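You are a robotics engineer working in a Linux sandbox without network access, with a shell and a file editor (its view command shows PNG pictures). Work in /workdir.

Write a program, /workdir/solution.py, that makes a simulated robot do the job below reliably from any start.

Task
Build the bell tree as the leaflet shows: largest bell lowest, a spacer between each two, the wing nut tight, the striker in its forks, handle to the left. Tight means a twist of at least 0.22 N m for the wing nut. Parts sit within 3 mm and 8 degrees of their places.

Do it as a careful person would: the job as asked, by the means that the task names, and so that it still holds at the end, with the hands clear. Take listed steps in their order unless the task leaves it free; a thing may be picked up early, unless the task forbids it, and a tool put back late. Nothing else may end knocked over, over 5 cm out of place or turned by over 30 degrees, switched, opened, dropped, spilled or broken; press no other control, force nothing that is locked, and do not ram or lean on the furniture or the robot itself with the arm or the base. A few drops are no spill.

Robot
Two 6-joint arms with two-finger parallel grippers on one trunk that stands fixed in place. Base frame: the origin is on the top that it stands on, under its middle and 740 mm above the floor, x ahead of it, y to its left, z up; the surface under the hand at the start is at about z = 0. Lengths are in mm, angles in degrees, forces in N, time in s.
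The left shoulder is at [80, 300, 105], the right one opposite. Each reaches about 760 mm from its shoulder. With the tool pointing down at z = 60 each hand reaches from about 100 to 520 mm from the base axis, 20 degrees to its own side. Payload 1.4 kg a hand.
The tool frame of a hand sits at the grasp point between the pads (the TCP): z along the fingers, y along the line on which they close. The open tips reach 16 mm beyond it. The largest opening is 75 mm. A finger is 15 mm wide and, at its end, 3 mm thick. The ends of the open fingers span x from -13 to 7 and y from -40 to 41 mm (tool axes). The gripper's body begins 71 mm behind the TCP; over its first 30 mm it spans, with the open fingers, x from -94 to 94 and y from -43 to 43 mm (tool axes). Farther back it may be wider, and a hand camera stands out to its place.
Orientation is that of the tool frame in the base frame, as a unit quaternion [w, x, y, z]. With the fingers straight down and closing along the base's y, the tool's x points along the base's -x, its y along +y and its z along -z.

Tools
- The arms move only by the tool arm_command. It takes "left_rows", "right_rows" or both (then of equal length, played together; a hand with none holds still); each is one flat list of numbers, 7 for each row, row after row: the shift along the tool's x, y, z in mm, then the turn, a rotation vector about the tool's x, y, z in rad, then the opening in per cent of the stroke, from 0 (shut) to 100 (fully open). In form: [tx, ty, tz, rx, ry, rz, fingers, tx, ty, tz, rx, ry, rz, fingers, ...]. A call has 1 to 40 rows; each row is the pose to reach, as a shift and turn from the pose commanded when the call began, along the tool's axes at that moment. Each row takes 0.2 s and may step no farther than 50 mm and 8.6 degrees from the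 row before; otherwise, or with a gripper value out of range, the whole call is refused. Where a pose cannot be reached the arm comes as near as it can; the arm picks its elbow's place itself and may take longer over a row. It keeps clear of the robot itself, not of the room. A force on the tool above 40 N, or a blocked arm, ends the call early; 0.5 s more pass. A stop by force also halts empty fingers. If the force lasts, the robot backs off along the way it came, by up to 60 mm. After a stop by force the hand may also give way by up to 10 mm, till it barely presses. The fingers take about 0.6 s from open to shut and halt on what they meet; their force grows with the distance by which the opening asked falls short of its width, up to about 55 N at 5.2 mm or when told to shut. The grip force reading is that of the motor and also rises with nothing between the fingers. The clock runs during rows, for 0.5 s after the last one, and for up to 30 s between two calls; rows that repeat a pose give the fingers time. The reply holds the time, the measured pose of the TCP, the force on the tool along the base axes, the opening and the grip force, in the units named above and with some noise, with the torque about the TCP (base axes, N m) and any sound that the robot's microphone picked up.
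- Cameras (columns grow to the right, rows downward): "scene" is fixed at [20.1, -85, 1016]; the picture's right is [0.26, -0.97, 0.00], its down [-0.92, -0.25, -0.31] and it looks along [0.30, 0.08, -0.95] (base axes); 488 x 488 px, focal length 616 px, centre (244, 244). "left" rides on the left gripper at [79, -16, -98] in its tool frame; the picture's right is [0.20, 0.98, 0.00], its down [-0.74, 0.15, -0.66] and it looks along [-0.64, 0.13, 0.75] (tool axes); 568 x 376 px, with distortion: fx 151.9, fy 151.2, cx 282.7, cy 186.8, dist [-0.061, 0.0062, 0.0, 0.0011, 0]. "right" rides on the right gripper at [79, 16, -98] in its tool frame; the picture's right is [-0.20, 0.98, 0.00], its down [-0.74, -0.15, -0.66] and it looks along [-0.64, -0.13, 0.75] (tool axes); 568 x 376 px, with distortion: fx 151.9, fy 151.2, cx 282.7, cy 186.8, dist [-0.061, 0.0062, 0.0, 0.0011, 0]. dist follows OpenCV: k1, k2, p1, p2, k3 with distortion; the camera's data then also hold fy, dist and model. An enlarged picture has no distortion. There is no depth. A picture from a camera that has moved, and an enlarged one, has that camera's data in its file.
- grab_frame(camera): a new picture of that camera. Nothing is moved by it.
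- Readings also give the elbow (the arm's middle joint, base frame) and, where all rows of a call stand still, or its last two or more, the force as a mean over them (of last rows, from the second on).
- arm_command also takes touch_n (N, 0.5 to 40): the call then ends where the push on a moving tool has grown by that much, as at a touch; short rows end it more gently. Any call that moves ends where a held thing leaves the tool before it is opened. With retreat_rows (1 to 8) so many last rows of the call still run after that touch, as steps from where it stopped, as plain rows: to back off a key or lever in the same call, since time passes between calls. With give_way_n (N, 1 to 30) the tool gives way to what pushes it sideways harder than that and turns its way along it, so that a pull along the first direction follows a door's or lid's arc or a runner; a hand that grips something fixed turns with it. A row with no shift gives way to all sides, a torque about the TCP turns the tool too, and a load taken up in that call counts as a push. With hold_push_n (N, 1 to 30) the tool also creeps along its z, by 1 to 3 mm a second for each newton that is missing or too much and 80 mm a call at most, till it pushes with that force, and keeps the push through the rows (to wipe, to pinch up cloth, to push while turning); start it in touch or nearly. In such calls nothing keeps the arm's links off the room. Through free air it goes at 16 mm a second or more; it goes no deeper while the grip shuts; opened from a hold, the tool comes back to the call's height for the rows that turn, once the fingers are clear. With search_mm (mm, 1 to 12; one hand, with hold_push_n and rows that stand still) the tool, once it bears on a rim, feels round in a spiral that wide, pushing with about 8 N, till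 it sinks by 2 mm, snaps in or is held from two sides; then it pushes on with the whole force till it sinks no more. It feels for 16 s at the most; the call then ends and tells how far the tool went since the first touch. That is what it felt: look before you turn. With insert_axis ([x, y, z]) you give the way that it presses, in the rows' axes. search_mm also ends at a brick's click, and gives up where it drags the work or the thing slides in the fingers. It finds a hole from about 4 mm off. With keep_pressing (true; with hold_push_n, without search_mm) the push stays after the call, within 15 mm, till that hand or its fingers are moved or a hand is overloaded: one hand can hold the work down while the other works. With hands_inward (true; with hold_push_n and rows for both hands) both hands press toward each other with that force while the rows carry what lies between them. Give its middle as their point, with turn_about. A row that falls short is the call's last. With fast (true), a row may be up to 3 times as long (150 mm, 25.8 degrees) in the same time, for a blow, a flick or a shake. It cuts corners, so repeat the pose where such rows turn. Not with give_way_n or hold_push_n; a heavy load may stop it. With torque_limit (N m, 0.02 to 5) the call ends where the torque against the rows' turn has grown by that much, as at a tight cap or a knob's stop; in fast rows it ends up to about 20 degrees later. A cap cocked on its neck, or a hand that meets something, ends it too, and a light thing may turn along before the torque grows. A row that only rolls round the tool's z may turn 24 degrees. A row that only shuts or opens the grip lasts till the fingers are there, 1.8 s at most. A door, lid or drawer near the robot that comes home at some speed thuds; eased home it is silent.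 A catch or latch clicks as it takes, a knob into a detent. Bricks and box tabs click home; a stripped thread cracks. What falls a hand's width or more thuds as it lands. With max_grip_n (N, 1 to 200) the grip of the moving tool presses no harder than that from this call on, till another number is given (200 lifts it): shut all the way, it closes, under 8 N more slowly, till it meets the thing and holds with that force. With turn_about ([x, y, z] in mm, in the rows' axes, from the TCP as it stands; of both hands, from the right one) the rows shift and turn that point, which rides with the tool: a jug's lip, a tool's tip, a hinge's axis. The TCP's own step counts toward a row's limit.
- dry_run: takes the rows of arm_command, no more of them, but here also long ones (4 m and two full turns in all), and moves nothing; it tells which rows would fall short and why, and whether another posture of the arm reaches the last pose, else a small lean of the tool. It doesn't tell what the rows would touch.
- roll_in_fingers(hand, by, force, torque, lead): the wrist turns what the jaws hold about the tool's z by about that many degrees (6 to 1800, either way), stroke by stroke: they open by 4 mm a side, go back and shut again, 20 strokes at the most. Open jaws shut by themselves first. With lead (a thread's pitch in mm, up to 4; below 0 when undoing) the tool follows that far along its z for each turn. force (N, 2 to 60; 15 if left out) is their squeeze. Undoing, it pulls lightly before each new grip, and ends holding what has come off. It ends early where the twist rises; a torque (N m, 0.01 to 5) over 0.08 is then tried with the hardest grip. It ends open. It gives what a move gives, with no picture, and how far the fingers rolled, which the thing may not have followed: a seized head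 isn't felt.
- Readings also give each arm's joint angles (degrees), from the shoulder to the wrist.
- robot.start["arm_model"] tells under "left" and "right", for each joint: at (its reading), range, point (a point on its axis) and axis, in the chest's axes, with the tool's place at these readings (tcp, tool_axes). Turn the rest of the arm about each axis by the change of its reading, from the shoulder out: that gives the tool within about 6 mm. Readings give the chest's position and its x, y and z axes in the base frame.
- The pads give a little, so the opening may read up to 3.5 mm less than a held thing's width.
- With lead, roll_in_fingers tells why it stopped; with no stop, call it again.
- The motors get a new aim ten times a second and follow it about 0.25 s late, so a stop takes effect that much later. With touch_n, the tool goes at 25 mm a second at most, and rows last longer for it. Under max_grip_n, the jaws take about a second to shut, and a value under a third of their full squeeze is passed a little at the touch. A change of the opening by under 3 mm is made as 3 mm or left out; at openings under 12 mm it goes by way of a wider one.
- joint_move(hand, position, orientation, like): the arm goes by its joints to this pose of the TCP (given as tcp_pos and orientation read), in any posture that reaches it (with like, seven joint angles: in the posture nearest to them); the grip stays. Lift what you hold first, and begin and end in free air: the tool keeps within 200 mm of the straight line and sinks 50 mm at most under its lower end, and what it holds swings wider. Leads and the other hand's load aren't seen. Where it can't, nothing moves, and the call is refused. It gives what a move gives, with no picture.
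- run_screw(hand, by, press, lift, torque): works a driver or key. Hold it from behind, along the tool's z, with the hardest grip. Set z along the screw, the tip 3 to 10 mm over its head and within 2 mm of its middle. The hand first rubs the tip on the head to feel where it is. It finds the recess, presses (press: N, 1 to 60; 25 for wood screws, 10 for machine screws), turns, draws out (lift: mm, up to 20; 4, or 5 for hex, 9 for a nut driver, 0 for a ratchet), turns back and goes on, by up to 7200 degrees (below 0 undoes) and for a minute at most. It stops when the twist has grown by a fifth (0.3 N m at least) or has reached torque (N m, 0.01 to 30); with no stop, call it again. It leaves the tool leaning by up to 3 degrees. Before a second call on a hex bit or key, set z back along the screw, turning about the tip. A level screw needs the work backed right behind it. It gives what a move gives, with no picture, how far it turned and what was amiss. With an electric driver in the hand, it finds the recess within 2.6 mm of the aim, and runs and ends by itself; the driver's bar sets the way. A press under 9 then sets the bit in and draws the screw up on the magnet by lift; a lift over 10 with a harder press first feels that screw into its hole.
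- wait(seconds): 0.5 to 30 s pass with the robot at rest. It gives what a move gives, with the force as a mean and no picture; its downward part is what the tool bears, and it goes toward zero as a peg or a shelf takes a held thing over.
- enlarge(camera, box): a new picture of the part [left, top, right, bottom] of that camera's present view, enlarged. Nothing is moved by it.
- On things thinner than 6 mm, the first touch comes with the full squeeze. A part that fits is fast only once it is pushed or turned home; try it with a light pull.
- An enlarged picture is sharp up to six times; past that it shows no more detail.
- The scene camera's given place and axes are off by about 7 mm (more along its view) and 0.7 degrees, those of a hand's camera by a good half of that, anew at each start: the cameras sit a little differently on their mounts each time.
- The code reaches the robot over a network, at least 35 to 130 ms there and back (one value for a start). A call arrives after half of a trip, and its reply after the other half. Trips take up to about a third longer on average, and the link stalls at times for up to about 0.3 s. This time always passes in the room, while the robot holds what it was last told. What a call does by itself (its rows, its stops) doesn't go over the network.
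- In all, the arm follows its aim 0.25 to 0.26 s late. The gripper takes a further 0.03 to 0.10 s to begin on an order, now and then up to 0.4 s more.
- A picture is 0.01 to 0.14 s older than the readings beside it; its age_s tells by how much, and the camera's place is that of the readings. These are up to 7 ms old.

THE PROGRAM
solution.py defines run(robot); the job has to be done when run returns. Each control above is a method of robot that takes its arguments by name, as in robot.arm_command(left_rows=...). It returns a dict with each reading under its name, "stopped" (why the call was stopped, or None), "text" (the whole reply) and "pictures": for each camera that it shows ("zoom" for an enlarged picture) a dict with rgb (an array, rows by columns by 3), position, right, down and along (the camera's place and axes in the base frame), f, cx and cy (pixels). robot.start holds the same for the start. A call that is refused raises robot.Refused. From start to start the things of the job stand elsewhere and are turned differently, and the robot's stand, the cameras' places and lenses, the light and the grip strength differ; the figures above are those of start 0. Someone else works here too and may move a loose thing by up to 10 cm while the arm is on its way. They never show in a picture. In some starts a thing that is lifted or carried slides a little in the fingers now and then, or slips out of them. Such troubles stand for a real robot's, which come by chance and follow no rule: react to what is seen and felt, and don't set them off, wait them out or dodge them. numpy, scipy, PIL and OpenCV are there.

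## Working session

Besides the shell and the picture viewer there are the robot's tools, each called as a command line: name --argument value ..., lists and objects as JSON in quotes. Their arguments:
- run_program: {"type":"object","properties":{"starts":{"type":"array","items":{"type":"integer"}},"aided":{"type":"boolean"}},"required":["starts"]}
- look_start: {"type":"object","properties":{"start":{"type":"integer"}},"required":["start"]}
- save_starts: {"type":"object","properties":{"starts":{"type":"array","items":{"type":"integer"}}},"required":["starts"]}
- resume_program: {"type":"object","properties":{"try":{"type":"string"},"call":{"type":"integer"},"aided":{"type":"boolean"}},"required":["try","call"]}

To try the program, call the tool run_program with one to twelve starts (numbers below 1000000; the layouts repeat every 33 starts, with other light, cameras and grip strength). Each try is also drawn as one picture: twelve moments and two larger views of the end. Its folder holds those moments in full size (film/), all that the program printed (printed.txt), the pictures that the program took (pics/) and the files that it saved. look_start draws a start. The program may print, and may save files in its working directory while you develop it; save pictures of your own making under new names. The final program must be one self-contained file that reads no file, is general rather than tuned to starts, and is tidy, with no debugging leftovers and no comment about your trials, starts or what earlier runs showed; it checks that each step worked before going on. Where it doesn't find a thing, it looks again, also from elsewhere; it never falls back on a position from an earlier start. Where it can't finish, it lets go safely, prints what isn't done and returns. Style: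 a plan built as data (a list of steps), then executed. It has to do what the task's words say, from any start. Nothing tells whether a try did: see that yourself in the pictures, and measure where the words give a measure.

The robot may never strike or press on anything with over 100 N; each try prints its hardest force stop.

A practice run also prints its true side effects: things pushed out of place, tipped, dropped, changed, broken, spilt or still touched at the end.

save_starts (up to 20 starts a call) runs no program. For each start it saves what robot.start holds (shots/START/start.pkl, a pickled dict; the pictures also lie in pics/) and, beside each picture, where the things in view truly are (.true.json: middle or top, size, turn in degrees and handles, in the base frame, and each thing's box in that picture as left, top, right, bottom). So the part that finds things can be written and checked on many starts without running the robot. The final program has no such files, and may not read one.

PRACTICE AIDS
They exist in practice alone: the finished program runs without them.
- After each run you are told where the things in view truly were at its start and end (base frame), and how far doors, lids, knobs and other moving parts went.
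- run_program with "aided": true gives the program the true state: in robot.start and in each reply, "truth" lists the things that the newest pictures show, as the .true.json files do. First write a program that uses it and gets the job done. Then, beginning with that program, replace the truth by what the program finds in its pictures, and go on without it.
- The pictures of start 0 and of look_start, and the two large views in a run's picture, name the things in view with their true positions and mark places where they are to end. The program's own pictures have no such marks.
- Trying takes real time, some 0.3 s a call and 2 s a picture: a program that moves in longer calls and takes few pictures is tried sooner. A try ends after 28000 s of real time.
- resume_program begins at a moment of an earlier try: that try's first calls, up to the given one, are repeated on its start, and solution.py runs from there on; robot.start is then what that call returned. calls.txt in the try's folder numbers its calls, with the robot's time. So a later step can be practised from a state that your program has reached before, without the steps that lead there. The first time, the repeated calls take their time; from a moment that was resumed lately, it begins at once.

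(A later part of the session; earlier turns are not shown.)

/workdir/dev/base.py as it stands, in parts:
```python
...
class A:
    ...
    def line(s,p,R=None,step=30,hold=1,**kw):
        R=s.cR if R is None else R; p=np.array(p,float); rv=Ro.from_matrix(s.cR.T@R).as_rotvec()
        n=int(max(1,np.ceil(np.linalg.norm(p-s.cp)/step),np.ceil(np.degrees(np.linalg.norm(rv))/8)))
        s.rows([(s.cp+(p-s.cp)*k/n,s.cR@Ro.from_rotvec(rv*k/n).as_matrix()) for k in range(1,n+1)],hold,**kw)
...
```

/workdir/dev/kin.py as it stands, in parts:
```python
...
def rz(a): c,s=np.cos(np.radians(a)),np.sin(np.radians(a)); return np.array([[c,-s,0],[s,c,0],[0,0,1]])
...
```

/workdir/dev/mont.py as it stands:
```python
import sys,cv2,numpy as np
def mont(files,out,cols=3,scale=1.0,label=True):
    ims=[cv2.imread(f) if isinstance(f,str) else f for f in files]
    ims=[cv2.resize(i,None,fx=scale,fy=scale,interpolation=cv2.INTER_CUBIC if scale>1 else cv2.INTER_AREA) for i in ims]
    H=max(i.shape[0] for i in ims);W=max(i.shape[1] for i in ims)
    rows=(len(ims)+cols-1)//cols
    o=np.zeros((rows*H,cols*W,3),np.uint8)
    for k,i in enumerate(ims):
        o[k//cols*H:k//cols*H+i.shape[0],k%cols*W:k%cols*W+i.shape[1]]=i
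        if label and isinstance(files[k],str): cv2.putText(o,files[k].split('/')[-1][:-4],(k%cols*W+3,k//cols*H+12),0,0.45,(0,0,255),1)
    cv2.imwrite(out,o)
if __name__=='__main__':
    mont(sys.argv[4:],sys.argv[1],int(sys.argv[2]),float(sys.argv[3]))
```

run_program --starts '[0]'

```text
start 0: the program ran to its end; ended at 25 s after 41 calls; force stops 0; side effects: none; picture: runs/007_start0/film.png
truly, at the start (base frame, mm): bell tree stand middle [368.0, 7.0, 89.0], turned -159.0 degrees; cup bell middle [400.0, -170.0, 18.0], turned -91.0 degrees; spacer middle [152.0, 54.0, 5.0], turned -121.0 degrees; cup bell middle [427.0, 324.0, 17.0], turned -125.0 degrees; spacer middle [251.0, 159.0, 5.0], turned -77.0 degrees; cup bell middle [307.0, -288.0, 16.0], turned -7.0 degrees; spacer middle [323.0, 151.0, 5.0], turned 88.0 degrees; cup bell middle [426.0, 174.0, 15.0], turned 132.0 degrees; spacer middle [288.0, 333.0, 5.0], turned -54.0 degrees; cup bell middle [459.0, -291.0, 14.0], turned -70.0 degrees; spacer middle [110.0, 234.0, 5.0], turned -125.0 degrees; cup bell middle [299.0, -172.0, 13.0], turned -81.0 degrees; striker middle [160.0, -180.0, 7.0], turned -106.0 degrees; wing nut middle [186.0, 219.0, 9.0], turned 178.0 degrees; leaflet middle [598.0, 23.0, 133.0], turned -89.0 degrees
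truly, at the end (base frame, mm): bell tree stand middle [368.0, 7.0, 89.0], turned -159.0 degrees; cup bell middle [400.0, -170.0, 18.0], turned -91.0 degrees; spacer middle [152.0, 54.0, 5.0], turned -121.0 degrees; cup bell middle [427.0, 324.0, 17.0], turned -125.0 degrees; spacer middle [251.0, 159.0, 5.0], turned -77.0 degrees; cup bell middle [307.0, -288.0, 16.0], turned -7.0 degrees; spacer middle [323.0, 151.0, 5.0], turned 88.0 degrees; cup bell middle [426.0, 174.0, 15.0], turned 132.0 degrees; spacer middle [288.0, 333.0, 5.0], turned -54.0 degrees; cup bell middle [459.0, -291.0, 14.0], turned -70.0 degrees; spacer middle [110.0, 234.0, 5.0], turned -125.0 degrees; cup bell middle [299.0, -172.0, 13.0], turned -81.0 degrees; striker middle [160.0, -180.0, 7.0], turned -106.0 degrees; wing nut middle [186.0, 219.0, 9.0], turned 178.0 degrees; leaflet middle [598.0, 23.0, 133.0], turned -89.0 degrees
 t2.4 dp [-3.04  2.12 -7.1 ] dq [0.32 0.44 0.47 0.87 0.74 0.45] f [-0.69 -0.16 -0.79]
 t4.6 dp [ 0.61 -1.21 -5.1 ] dq [-0.1   1.36 -0.92  0.96 -0.6  -0.63] f [ 2.68 -2.23  2.57]
 t6.8 dp [-1.62  0.94  1.8 ] dq [-0.19 -1.04  1.16 -0.81 -0.69 -0.52] f [-1.73  3.2  -3.13]
 t10.8 dp [ -3.62  -1.44 -10.  ] dq [ 0.03  0.7   0.66  0.79 -0.89 -0.71] f [-0.12  0.16 -0.89]
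 t13.0 dp [ 1.11  0.21 -3.6 ] dq [-0.01  1.2  -1.16  1.14  0.47  0.66] f [2.45 1.86 2.35]
 t15.2 dp [-1.14 -1.72  0.5 ] dq [ 0.11 -0.77  0.92 -0.57  0.6   0.64] f [-3.53 -1.87 -2.92]
```

```bash
cd /workdir; python3 dev/mont.py dev/m.png 4 0.85 $(ls runs/007_start0/pics/*zoom*.png)
```

```text
(no output)
```

View /workdir/dev/m.png

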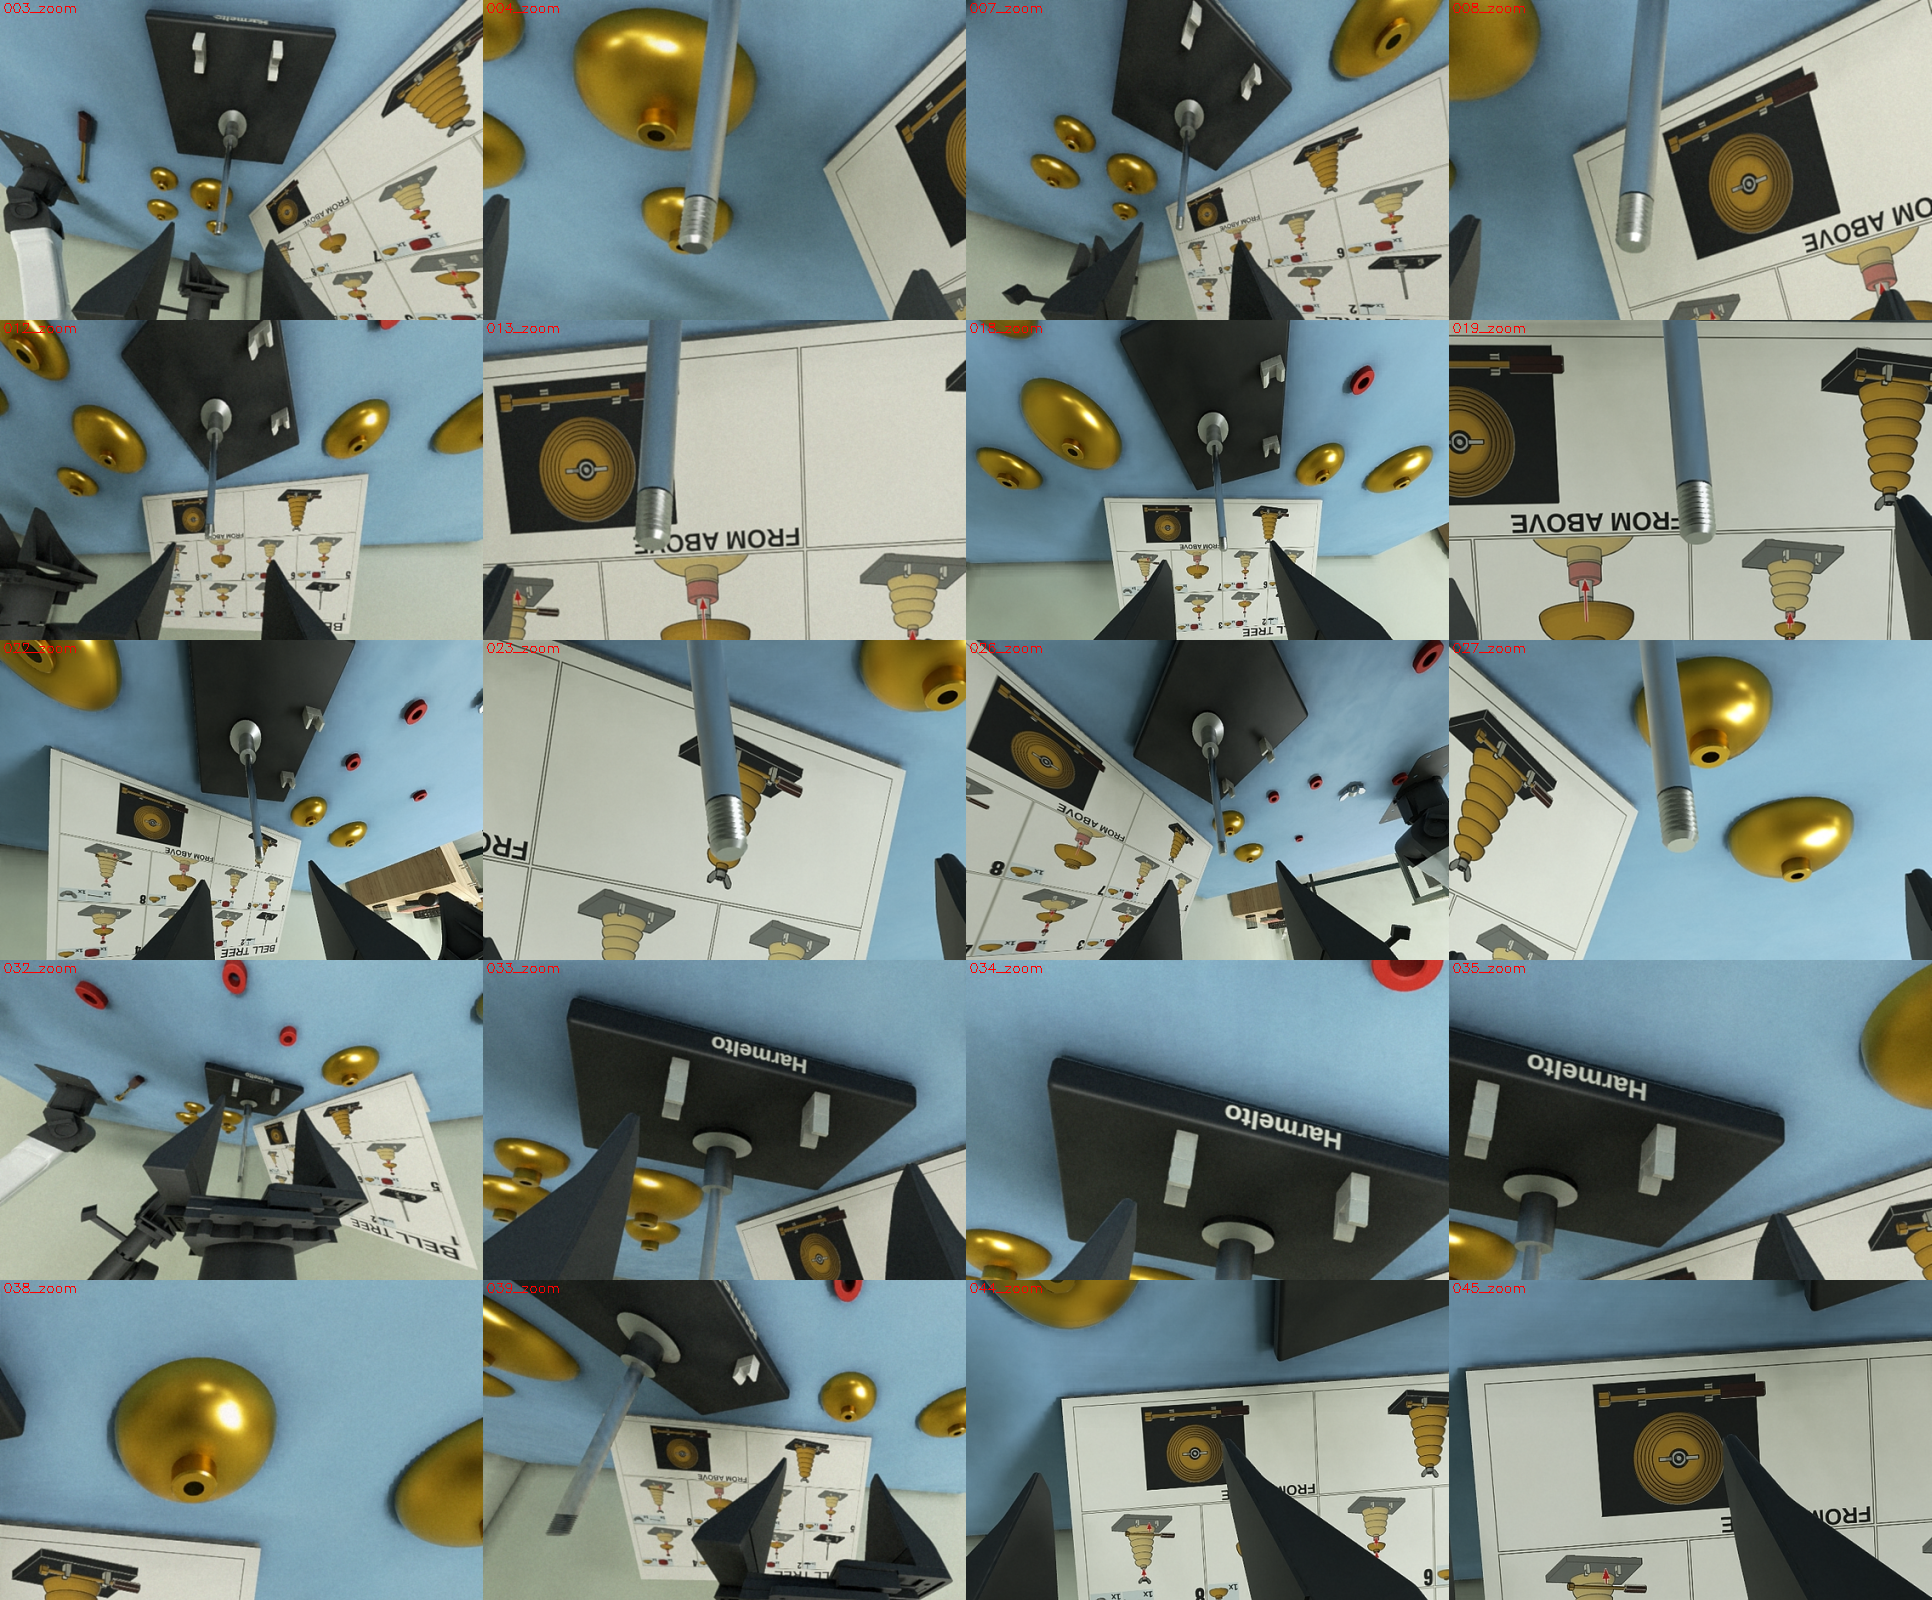

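```bash
cd /workdir
cat > /tmp/v.py <<'E'
import cv2,numpy as np
d='/workdir/runs/007_start0/pics/'
def c(n,x0,y0,x1,y1,s): 
    i=cv2.imread(d+n+'_zoom.png')[y0:y1,x0:x1]; return cv2.resize(i,None,fx=s,fy=s,interpolation=cv2.INTER_CUBIC)
import sys; sys.path.insert(0,'/workdir/dev'); from mont import mont
sc=cv2.imread('/workdir/runs/004_start0/pics/004_zoom.png')[100:360,30:330]
mont([c('019',220,150,360,280,4),c('018',240,0,420,170,3),c('008',220,60,470,310,2.1),c('033',200,90,460,300,2.1),cv2.resize(sc,None,fx=1.9,fy=1.9,interpolation=cv2.INTER_CUBIC),c('038',160,70,380,280,2.5)],'/workdir/dev/m.png',3)
E
python3 /tmp/v.py
```

```text
(no output)
```

View /workdir/dev/m.png

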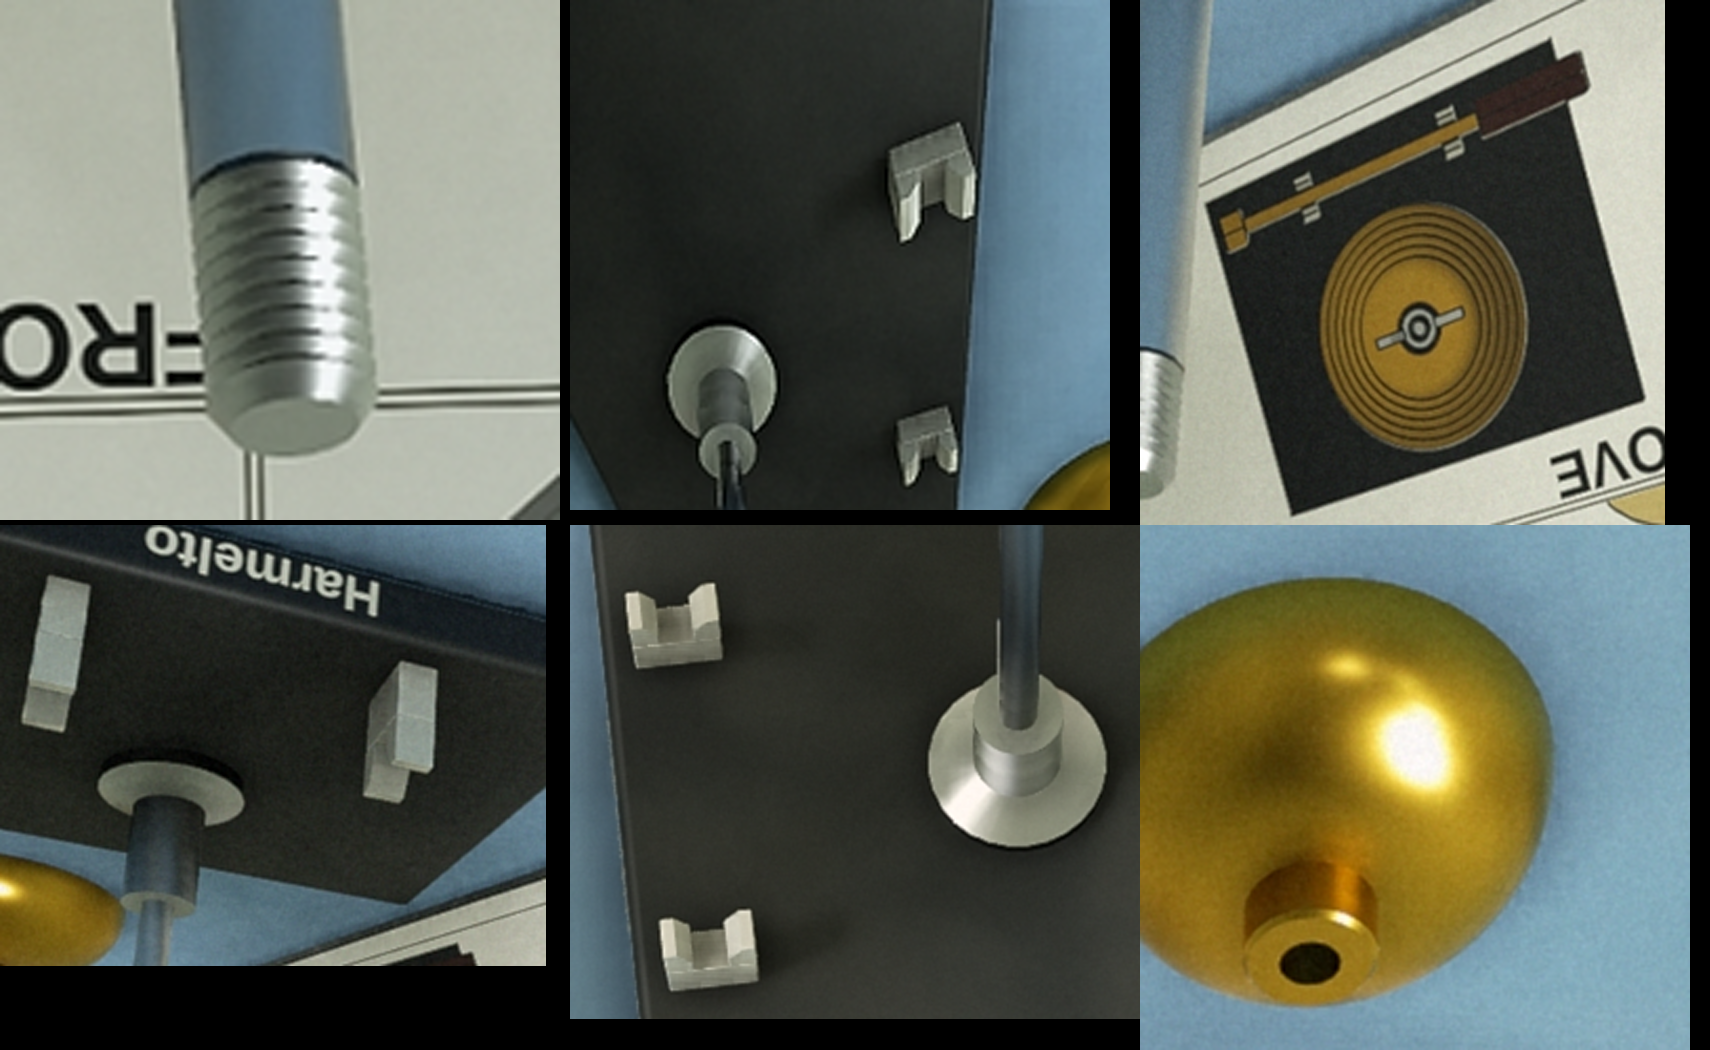

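```bash
cd /workdir; cat > /tmp/v.py <<'E'
import cv2,numpy as np
im=cv2.imread('/workdir/runs/007_start0/pics/008_zoom.png')
g=cv2.cvtColor(im,cv2.COLOR_BGR2GRAY).astype(np.float32)
P=np.array([[1207,203],[1551,40],[1644,398],[1292,515]],float); P[:,0]-=1140; P=(P+.5)/2.1-.5+[220,60]
from scipy.ndimage import map_coordinates as mc
L=[]
for k in range(4):
    a,b=P[k],P[(k+1)%4]; d=(b-a)/np.linalg.norm(b-a); n=np.array([d[1],-d[0]]); pts=[]
    for t in np.linspace(.05,.95,40):
        p=a+(b-a)*t; s=np.arange(-3,3.01,.1); v=mc(g,(p+s[:,None]*n).T[::-1],order=1)
        if v[-1]-v[0]>100: pts.append(p+n*s[np.argmax(v>(v[0]+v[-1])/2)])
    vx,vy,x,y=cv2.fitLine(np.float32(pts),cv2.DIST_HUBER,0,.01,.01).ravel(); L.append(np.cross([x,y,1],[x+vx,y+vy,1]))
Q=np.array([(lambda c:c[:2]/c[2])(np.cross(L[k-1],L[k])) for k in range(4)]); print(Q-P)
S=8; W=np.array([[85,-68.5],[-85,-68.5],[-85,68.5],[85,68.5]])
H=cv2.getPerspectiveTransform(np.float32(Q),np.float32((W*[1,-1]+[110,75])*S))
o=cv2.warpPerspective(im,H,(200*S,150*S),flags=cv2.INTER_CUBIC)
for x in range(-110,90,10): cv2.line(o,((x+110)*S,1080),((x+110)*S,1110),(0,0,255),1); cv2.putText(o,str(x),((x+110)*S-10,1125),0,.5,(0,0,255))
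for y in range(-70,71,10): cv2.line(o,(870,(75-y)*S),(890,(75-y)*S),(0,0,255),1); cv2.putText(o,str(y),(895,(75-y)*S),0,.5,(0,0,255))
cv2.imwrite('/workdir/dev/m.png',o[400:])
E
python3 /tmp/v.py
```

```text
[[-1.31536686  0.07974906]
 [-0.17680724 -1.00208691]
 [ 0.74913208  1.08270949]
 [-0.33254998  0.47007146]]
```

View /workdir/dev/m.png

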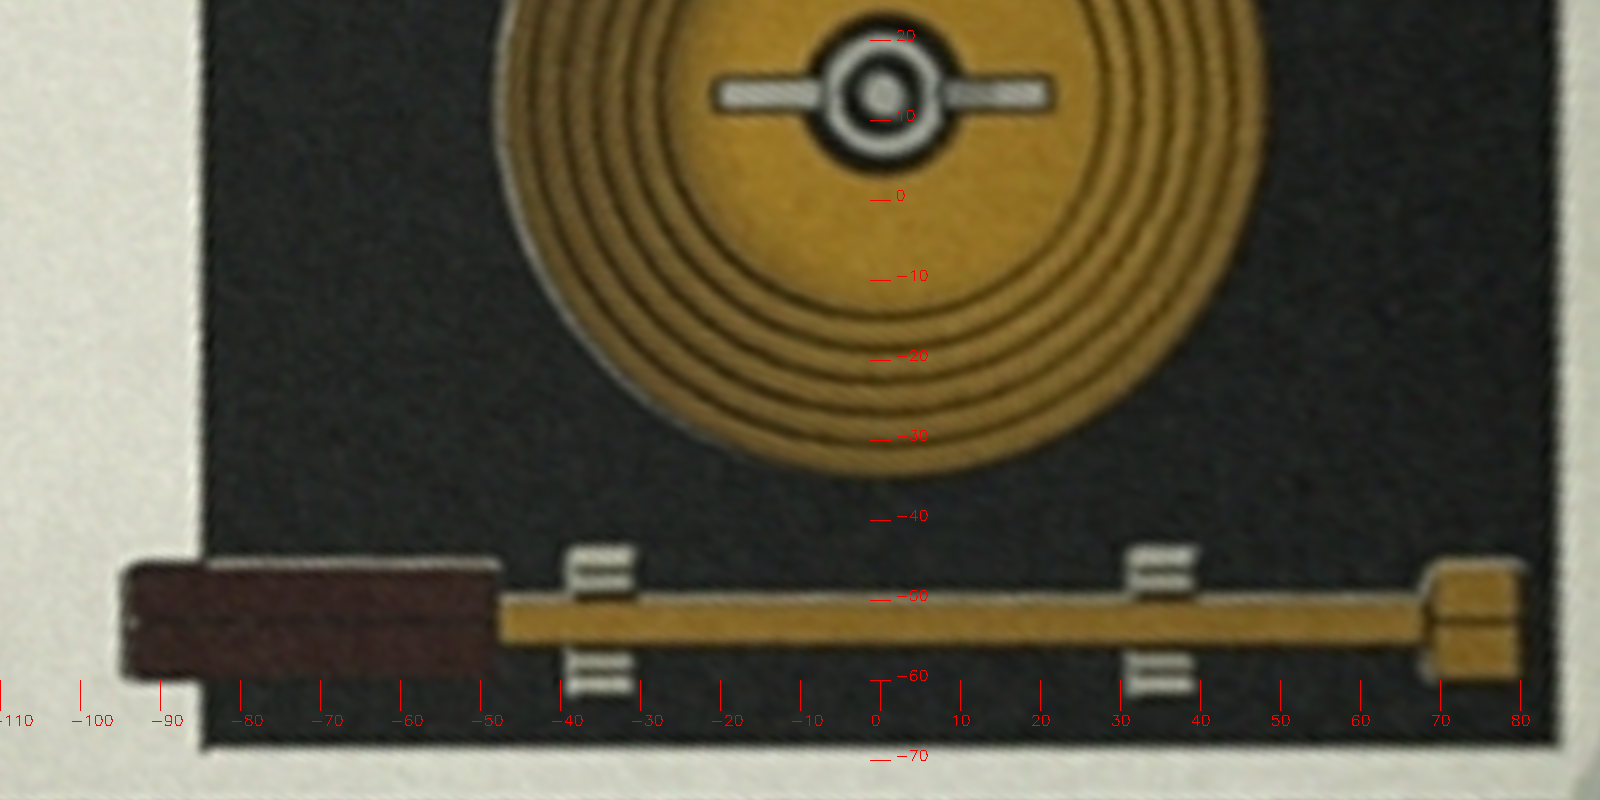

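```bash
cd /workdir
cat > dev/ba.py <<'E'
import sys; sys.path.insert(0,'/workdir/dev')
from base import *
from scipy.optimize import least_squares
from scipy.ndimage import map_coordinates as mc
from mont import mont
log=pickle.load(open('runs/007_start0/log.pkl','rb'))
class V:
    def __init__(s,p):
        s.rgb=p['rgb']; s.c=np.array(p['position']); s.C=Ro.from_matrix(np.array([p['right'],p['down'],p['along']]).T).as_matrix(); s.f=p['f']; s.k=np.array([p['cx'],p['cy']])-.5
        s.L=cv2.GaussianBlur(np.log(s.rgb.astype(np.float32).mean(2)+15),(0,0),0.7)
    def pr(s,P): v=(P-s.c)@s.C; return v[:,:2]/np.maximum(v[:,2:],1)*s.f+s.k
def pose(x): return Ro.from_rotvec(x[3:6]/100).as_matrix()@rz(-159),np.array([368,7,0])+x[:3]
def model(D,cam,full):
    H,fr,fz,sr,sz,tz=D; E=[]
    for n,hl,hw in (((1,0),85,68.5),((-1,0),85,68.5),((0,1),68.5,85),((0,-1),68.5,85)):
        n=np.array(n+(0,),float); t=np.array([-n[1],n[0],0]); out=cam@n>hl; r=1.5
        c=n*(hl-r)+[0,0,r if out else H-r]; d=cam-c; m=np.cross(t,d); m/=np.linalg.norm(m); m*=np.sign(m@n)
        for u in np.linspace(-hw+5,hw-5,24): E.append((c+m*r+t*u,t,m,1))
    o=np.array([0,13.5,0]); d=cam-o; az=np.arctan2(d[1],d[0])
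    if full:
      for r,z,A,k in ((fr,fz,np.r_[-2.4:2.4:20j],-1),(sr,sz,np.r_[-2.4:2.4:12j],0)):
        for a in A:
            n=np.array([np.cos(a+az),np.sin(a+az),0]); E.append((o+n*r+[0,0,z],np.array([-n[1],n[0],0]),n,k))
      for s in (-1,1):
        a=az+s*np.arccos(4/np.hypot(*d[:2])); n=np.array([np.cos(a),np.sin(a),0])
        for z in np.linspace(90,174,22): E.append((o+n*4+[0,0,z],np.array([0,0,1.]),n,0))
      for a in np.r_[-1:1:8j]:
        n=np.array([np.cos(a+az),np.sin(a+az),0]); E.append((o-n*2.7+[0,0,178],np.array([-n[1],n[0],0]),np.array([0,0,1.]),0))
    return [np.array(e) for e in zip(*E)]
def meas(v,x,D,rng,full):
    R,t=pose(x); P,T,N,K=model(D,R.T@(v.c-t),full); W=P@R.T+t
    u=v.pr(W); tt=v.pr(W+T@R.T*.1)-u; tt/=np.linalg.norm(tt,axis=1)[:,None]+1e-9; n=tt[:,::-1]*[1,-1]; n*=np.sign(np.sum(n*(v.pr(W+N@R.T*.1)-u),1))[:,None]
    s=np.arange(-rng,rng+.1,.5); S=u[:,None]+s[None,:,None]*n[:,None]
    pr=sum(mc(v.L,(S+tt[:,None]*k).transpose(2,0,1)[::-1],order=1,mode='nearest') for k in(-1,0,1)); g=np.gradient(pr,axis=1)
    g=np.where(K[:,None]==0,abs(g),g*K[:,None]); i=np.clip(np.argmax(g*np.exp(-(s/rng)**2),1),1,len(s)-2); r=np.arange(len(i))
    a,b,c=g[r,i-1],g[r,i],g[r,i+1]; off=s[i]+np.clip(.25*(a-c)/(a-2*b+c-1e-9),-.5,.5)
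    ok=(u>3).all(1)&(u<[565,374]).all(1)&(b>0.04)
    return u+n*off[:,None],n,ok
def res(v,x,D,m,full):
    R,t=pose(x); P=model(D,R.T@(v.c-t),full)[0]; return np.sum((v.pr(P@R.T+t)-m[0])*m[1],1)[m[2]]
G=[[V(log[i]['pic']),V(log[i+1]['pic'])] for i in range(0,12,2)]+[[V(log[i]['pic']) for i in (13,14,15)]]
D=np.array([12,17,15,8,40,0.]); X=[]
for g in G:
    x=np.zeros(6)
    for rng in (40,25,15,8,4,3):
        m=meas(g[0],x,D,rng,False); x=least_squares(lambda x:np.r_[res(g[0],x,D,m,False),x*.02],x,loss='cauchy',f_scale=rng/5).x
    X.append(x)
X=np.array(X)
for rng in (8,5,3,2,2):
    M=[[meas(v,x,D,rng*(2 if v.f>500 else 1),True) for v in g] for g,x in zip(G,X)]
    f=lambda p:np.concatenate([res(v,p[6+6*i:12+6*i],p[:6],m,True) for i,g in enumerate(G) for v,m in zip(g,M[i])])
    r=least_squares(f,np.r_[D,X.ravel()],loss='cauchy',f_scale=rng/5,max_nfev=6); D=r.x[:6]; X=r.x[6:].reshape(-1,6); print(D,np.median(abs(r.fun)))
ims=[]
for g,x in zip(G,X):
    R,t=pose(x); print('tip',R@[0,13.5,178]+t,'rot',np.degrees(x[3:]/100),'true',rz(-159)@[0,13.5,178]+[368,7,0])
    for v in g:
        im=cv2.resize(v.rgb[:,:,::-1],None,fx=2,fy=2,interpolation=cv2.INTER_CUBIC); P=model(D,R.T@(v.c-t),True)[0]
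        for u in v.pr(P@R.T+t): cv2.circle(im,tuple(int(a) for a in (u+.5)*2),1,(0,0,255),-1)
        for sx in(-35,35):
          for dx in(-4,4):
            for y in(-9,-4,4,9):
              for z in (12,20,24,28,32,36): cv2.circle(im,tuple(int(a) for a in (v.pr((R@[sx+dx,y-52.5,z]+t)[None])[0]+.5)*2),0,(0,255,0) if z!=24 else (255,0,255),-1)
        ims.append(im)
pickle.dump((X,D),open('dev/ba.pkl','wb'))
mont([ims[i] for i in (6,7,8,12)],'dev/m.png',2,0.8)
E
python3 dev/ba.py
```

```text
[  15.76   18.65   18.24    8.4    44.07 -116.5 ] 0.670787485147124
[  16.07   18.5    18.36    8.67   44.71 -116.5 ] 0.4865204149640602
[  16.09   18.5    18.42    8.76   44.74 -116.5 ] 0.4257375048897273
[  16.09   18.5    18.42    8.76   44.74 -116.5 ] 0.3929077615157138
[  16.09   18.5    18.42    8.76   44.74 -116.5 ] 0.3929077615157138
tip [372.54 -17.44 185.25] rot [-4.07 -0.59  2.89] true [372.84  -5.6  178.  ]
tip [378.19 -25.47 188.66] rot [-2.81  1.43  2.92] true [372.84  -5.6  178.  ]
tip [ 328.15 -104.99   89.68] rot [ 24.14 -29.68  10.65] true [372.84  -5.6  178.  ]
tip [371.08  -7.72 183.1 ] rot [ 1.27 -0.42 -0.36] true [372.84  -5.6  178.  ]
tip [372.14  -9.14 182.85] rot [ 0.67 -0.19 -0.31] true [372.84  -5.6  178.  ]
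tip [373.08 -13.93 178.59] rot [ 1.84 -0.8   0.54] true [372.84  -5.6  178.  ]
tip [318.94 -17.03 181.29] rot [  2.69 -14.66   3.35] true [372.84  -5.6  178.  ]
```

View /workdir/dev/m.png

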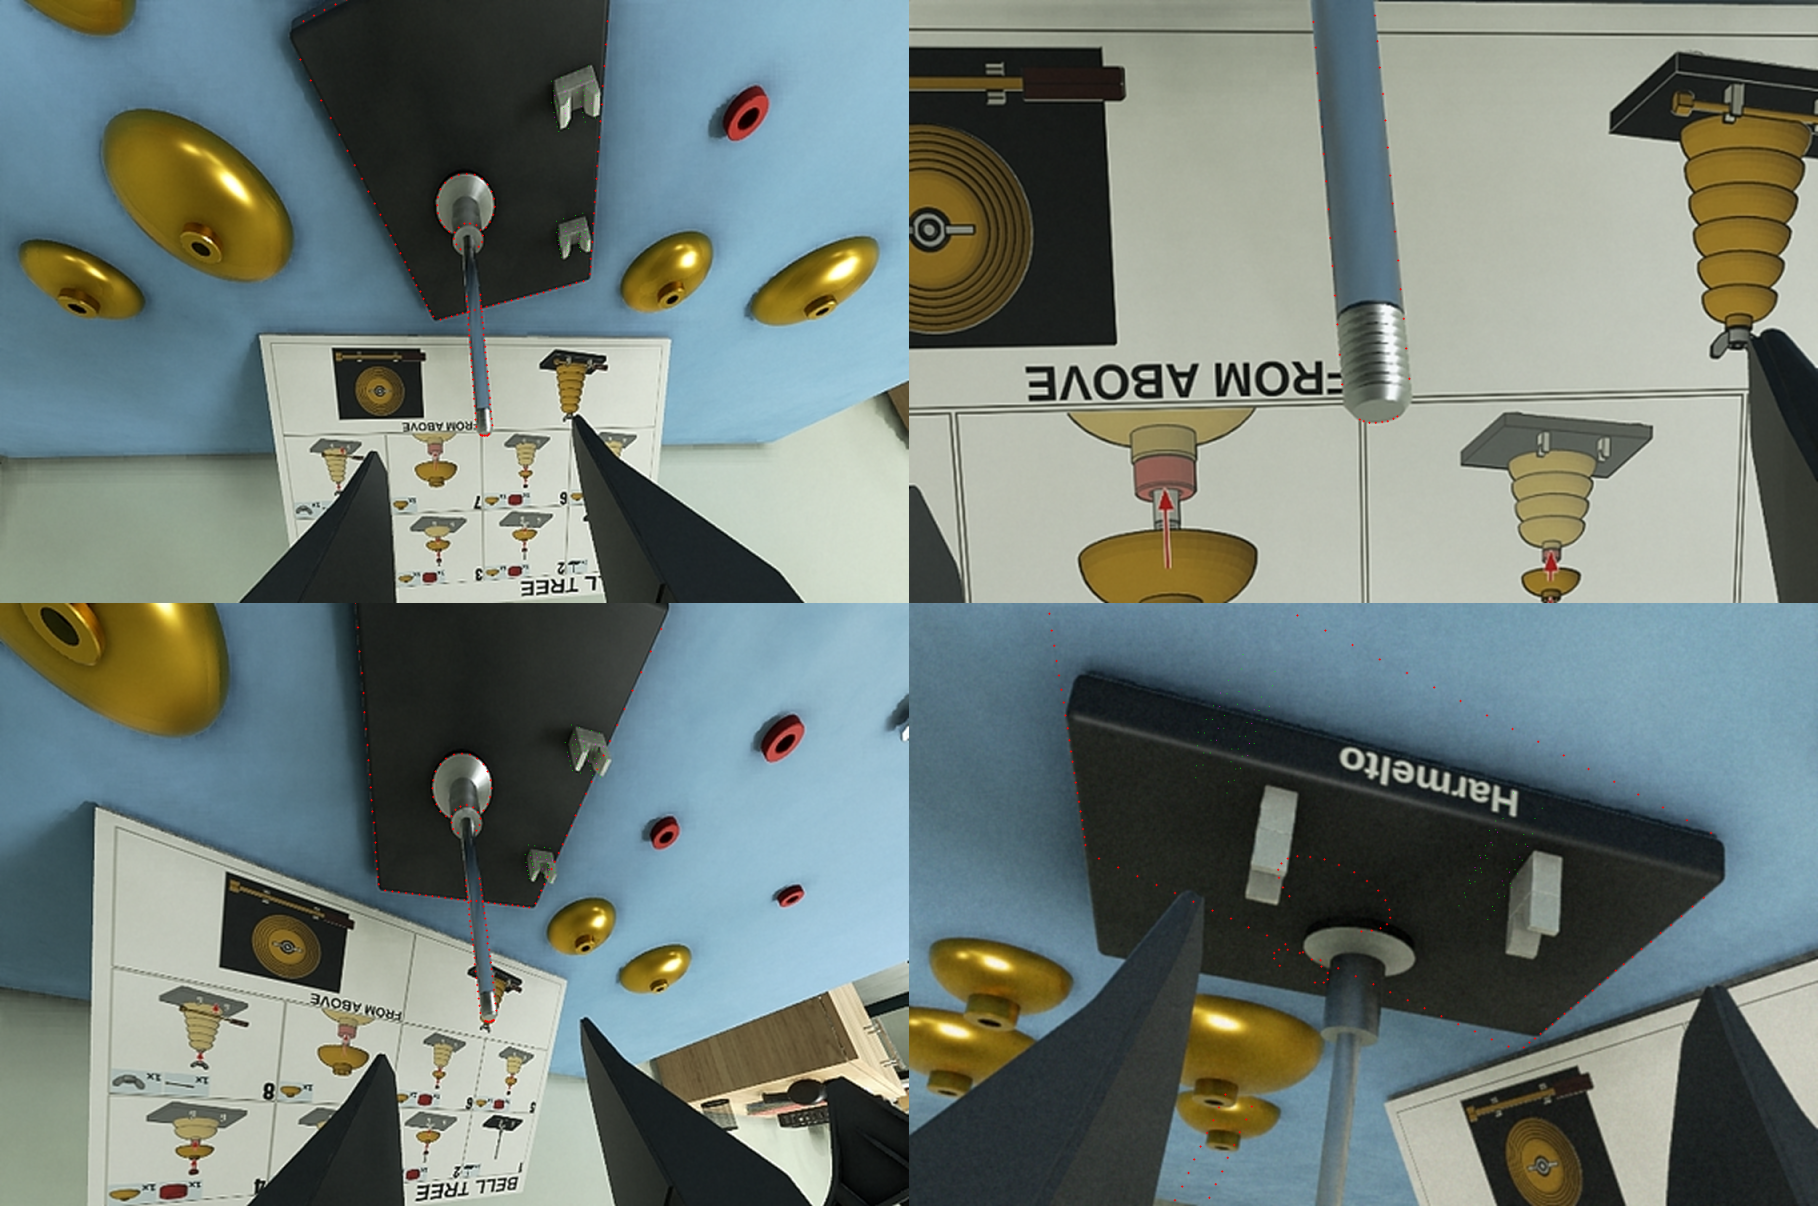

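```bash
cd /workdir; python3 - <<'E'
s=open('dev/ba.py').read()
s=s.replace("""    x=np.zeros(6)
    for rng in (40,25,15,8,4,3):
        m=meas(g[0],x,D,rng,False); x=least_squares(lambda x:np.r_[res(g[0],x,D,m,False),x*.02],x,loss='cauchy',f_scale=rng/5).x
""","""    k=len(X); x=np.zeros(6)
    if k in (0,1,2,6): x=np.r_[5,-28,5,-5,2,5.]
    v=g[0]
    best=None
    for tr in range(12):
      y=x+np.random.RandomState(tr).randn(6)*[6,6,3,2,2,2]
      for rng in (40,25,15,8,4,3):
        m=meas(g[0],y,D,rng,False); y=least_squares(lambda z:np.r_[res(g[0],z,D,m,False),(z-x)*.03*rng],y,loss='cauchy',f_scale=rng/5,max_nfev=4).x
      sc=np.sum(abs(res(g[0],y,D,m,False))<1)
      if best is None or sc>best[0]: best=(sc,y)
    x=best[1]; print(best)
""").replace("D=np.array([12,17,15,8,40,0.])","D=np.array([14,18,17,8.5,44,0.])").replace("(6,7,8,12)","(6,4,12,13)").replace("(12,20,24,28,32,36)","(14,20,24,28,32,36,40)")
open('dev/ba.py','w').write(s)
E
python3 dev/ba.py
```

```text
(np.int64(89), array([  0.85, -23.59,   9.5 ,  -6.07,  -0.68,   5.1 ]))
(np.int64(73), array([  0.64, -29.25,  10.61,  -7.04,  -1.11,   5.45]))
(np.int64(67), array([  3.21, -32.44,   7.76, -11.  ,  -0.43,   4.38]))
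(np.int64(70), array([-0.81,  1.75,  8.42,  0.99, -0.55, -1.04]))
(np.int64(63), array([-1.33, -1.98,  7.55,  1.74, -1.43, -0.64]))
(np.int64(75), array([ 1.63, -3.49,  4.24,  0.65, -2.43, -0.66]))
(np.int64(91), array([  4.97, -15.47,  17.3 ,  -6.73,  -1.67,   4.36]))
[13.98 18.34 18.7   8.77 45.99  0.  ] 0.398979244979181
[14.   18.36 18.69  8.83 46.21  0.  ] 0.3231609118733405
[14.01 18.36 18.7   8.84 46.24  0.  ] 0.26022668575995883
[14.01 18.36 18.71  8.87 46.29  0.  ] 0.24706752205684301
[14.42 18.34 19.    9.42 49.57  0.  ] 0.1844840486401135
tip [372.45 -17.11 186.92] rot [-3.96 -0.57  2.9 ] true [372.84  -5.6  178.  ]
tip [371.57 -19.35 188.33] rot [-4.88 -0.74  2.72] true [372.84  -5.6  178.  ]
tip [372.77 -21.15 186.6 ] rot [-5.52 -0.69  2.87] true [372.84  -5.6  178.  ]
tip [366.52  -8.41 185.54] rot [ 1.27 -1.33 -0.44] true [372.84  -5.6  178.  ]
tip [369.5  -10.78 185.3 ] rot [ 0.96 -0.59 -0.27] true [372.84  -5.6  178.  ]
tip [372.82 -14.04 182.11] rot [ 1.25 -0.72  0.32] true [372.84  -5.6  178.  ]
tip [375.4   -9.57 195.44] rot [-3.78 -0.91  2.48] true [372.84  -5.6  178.  ]
```

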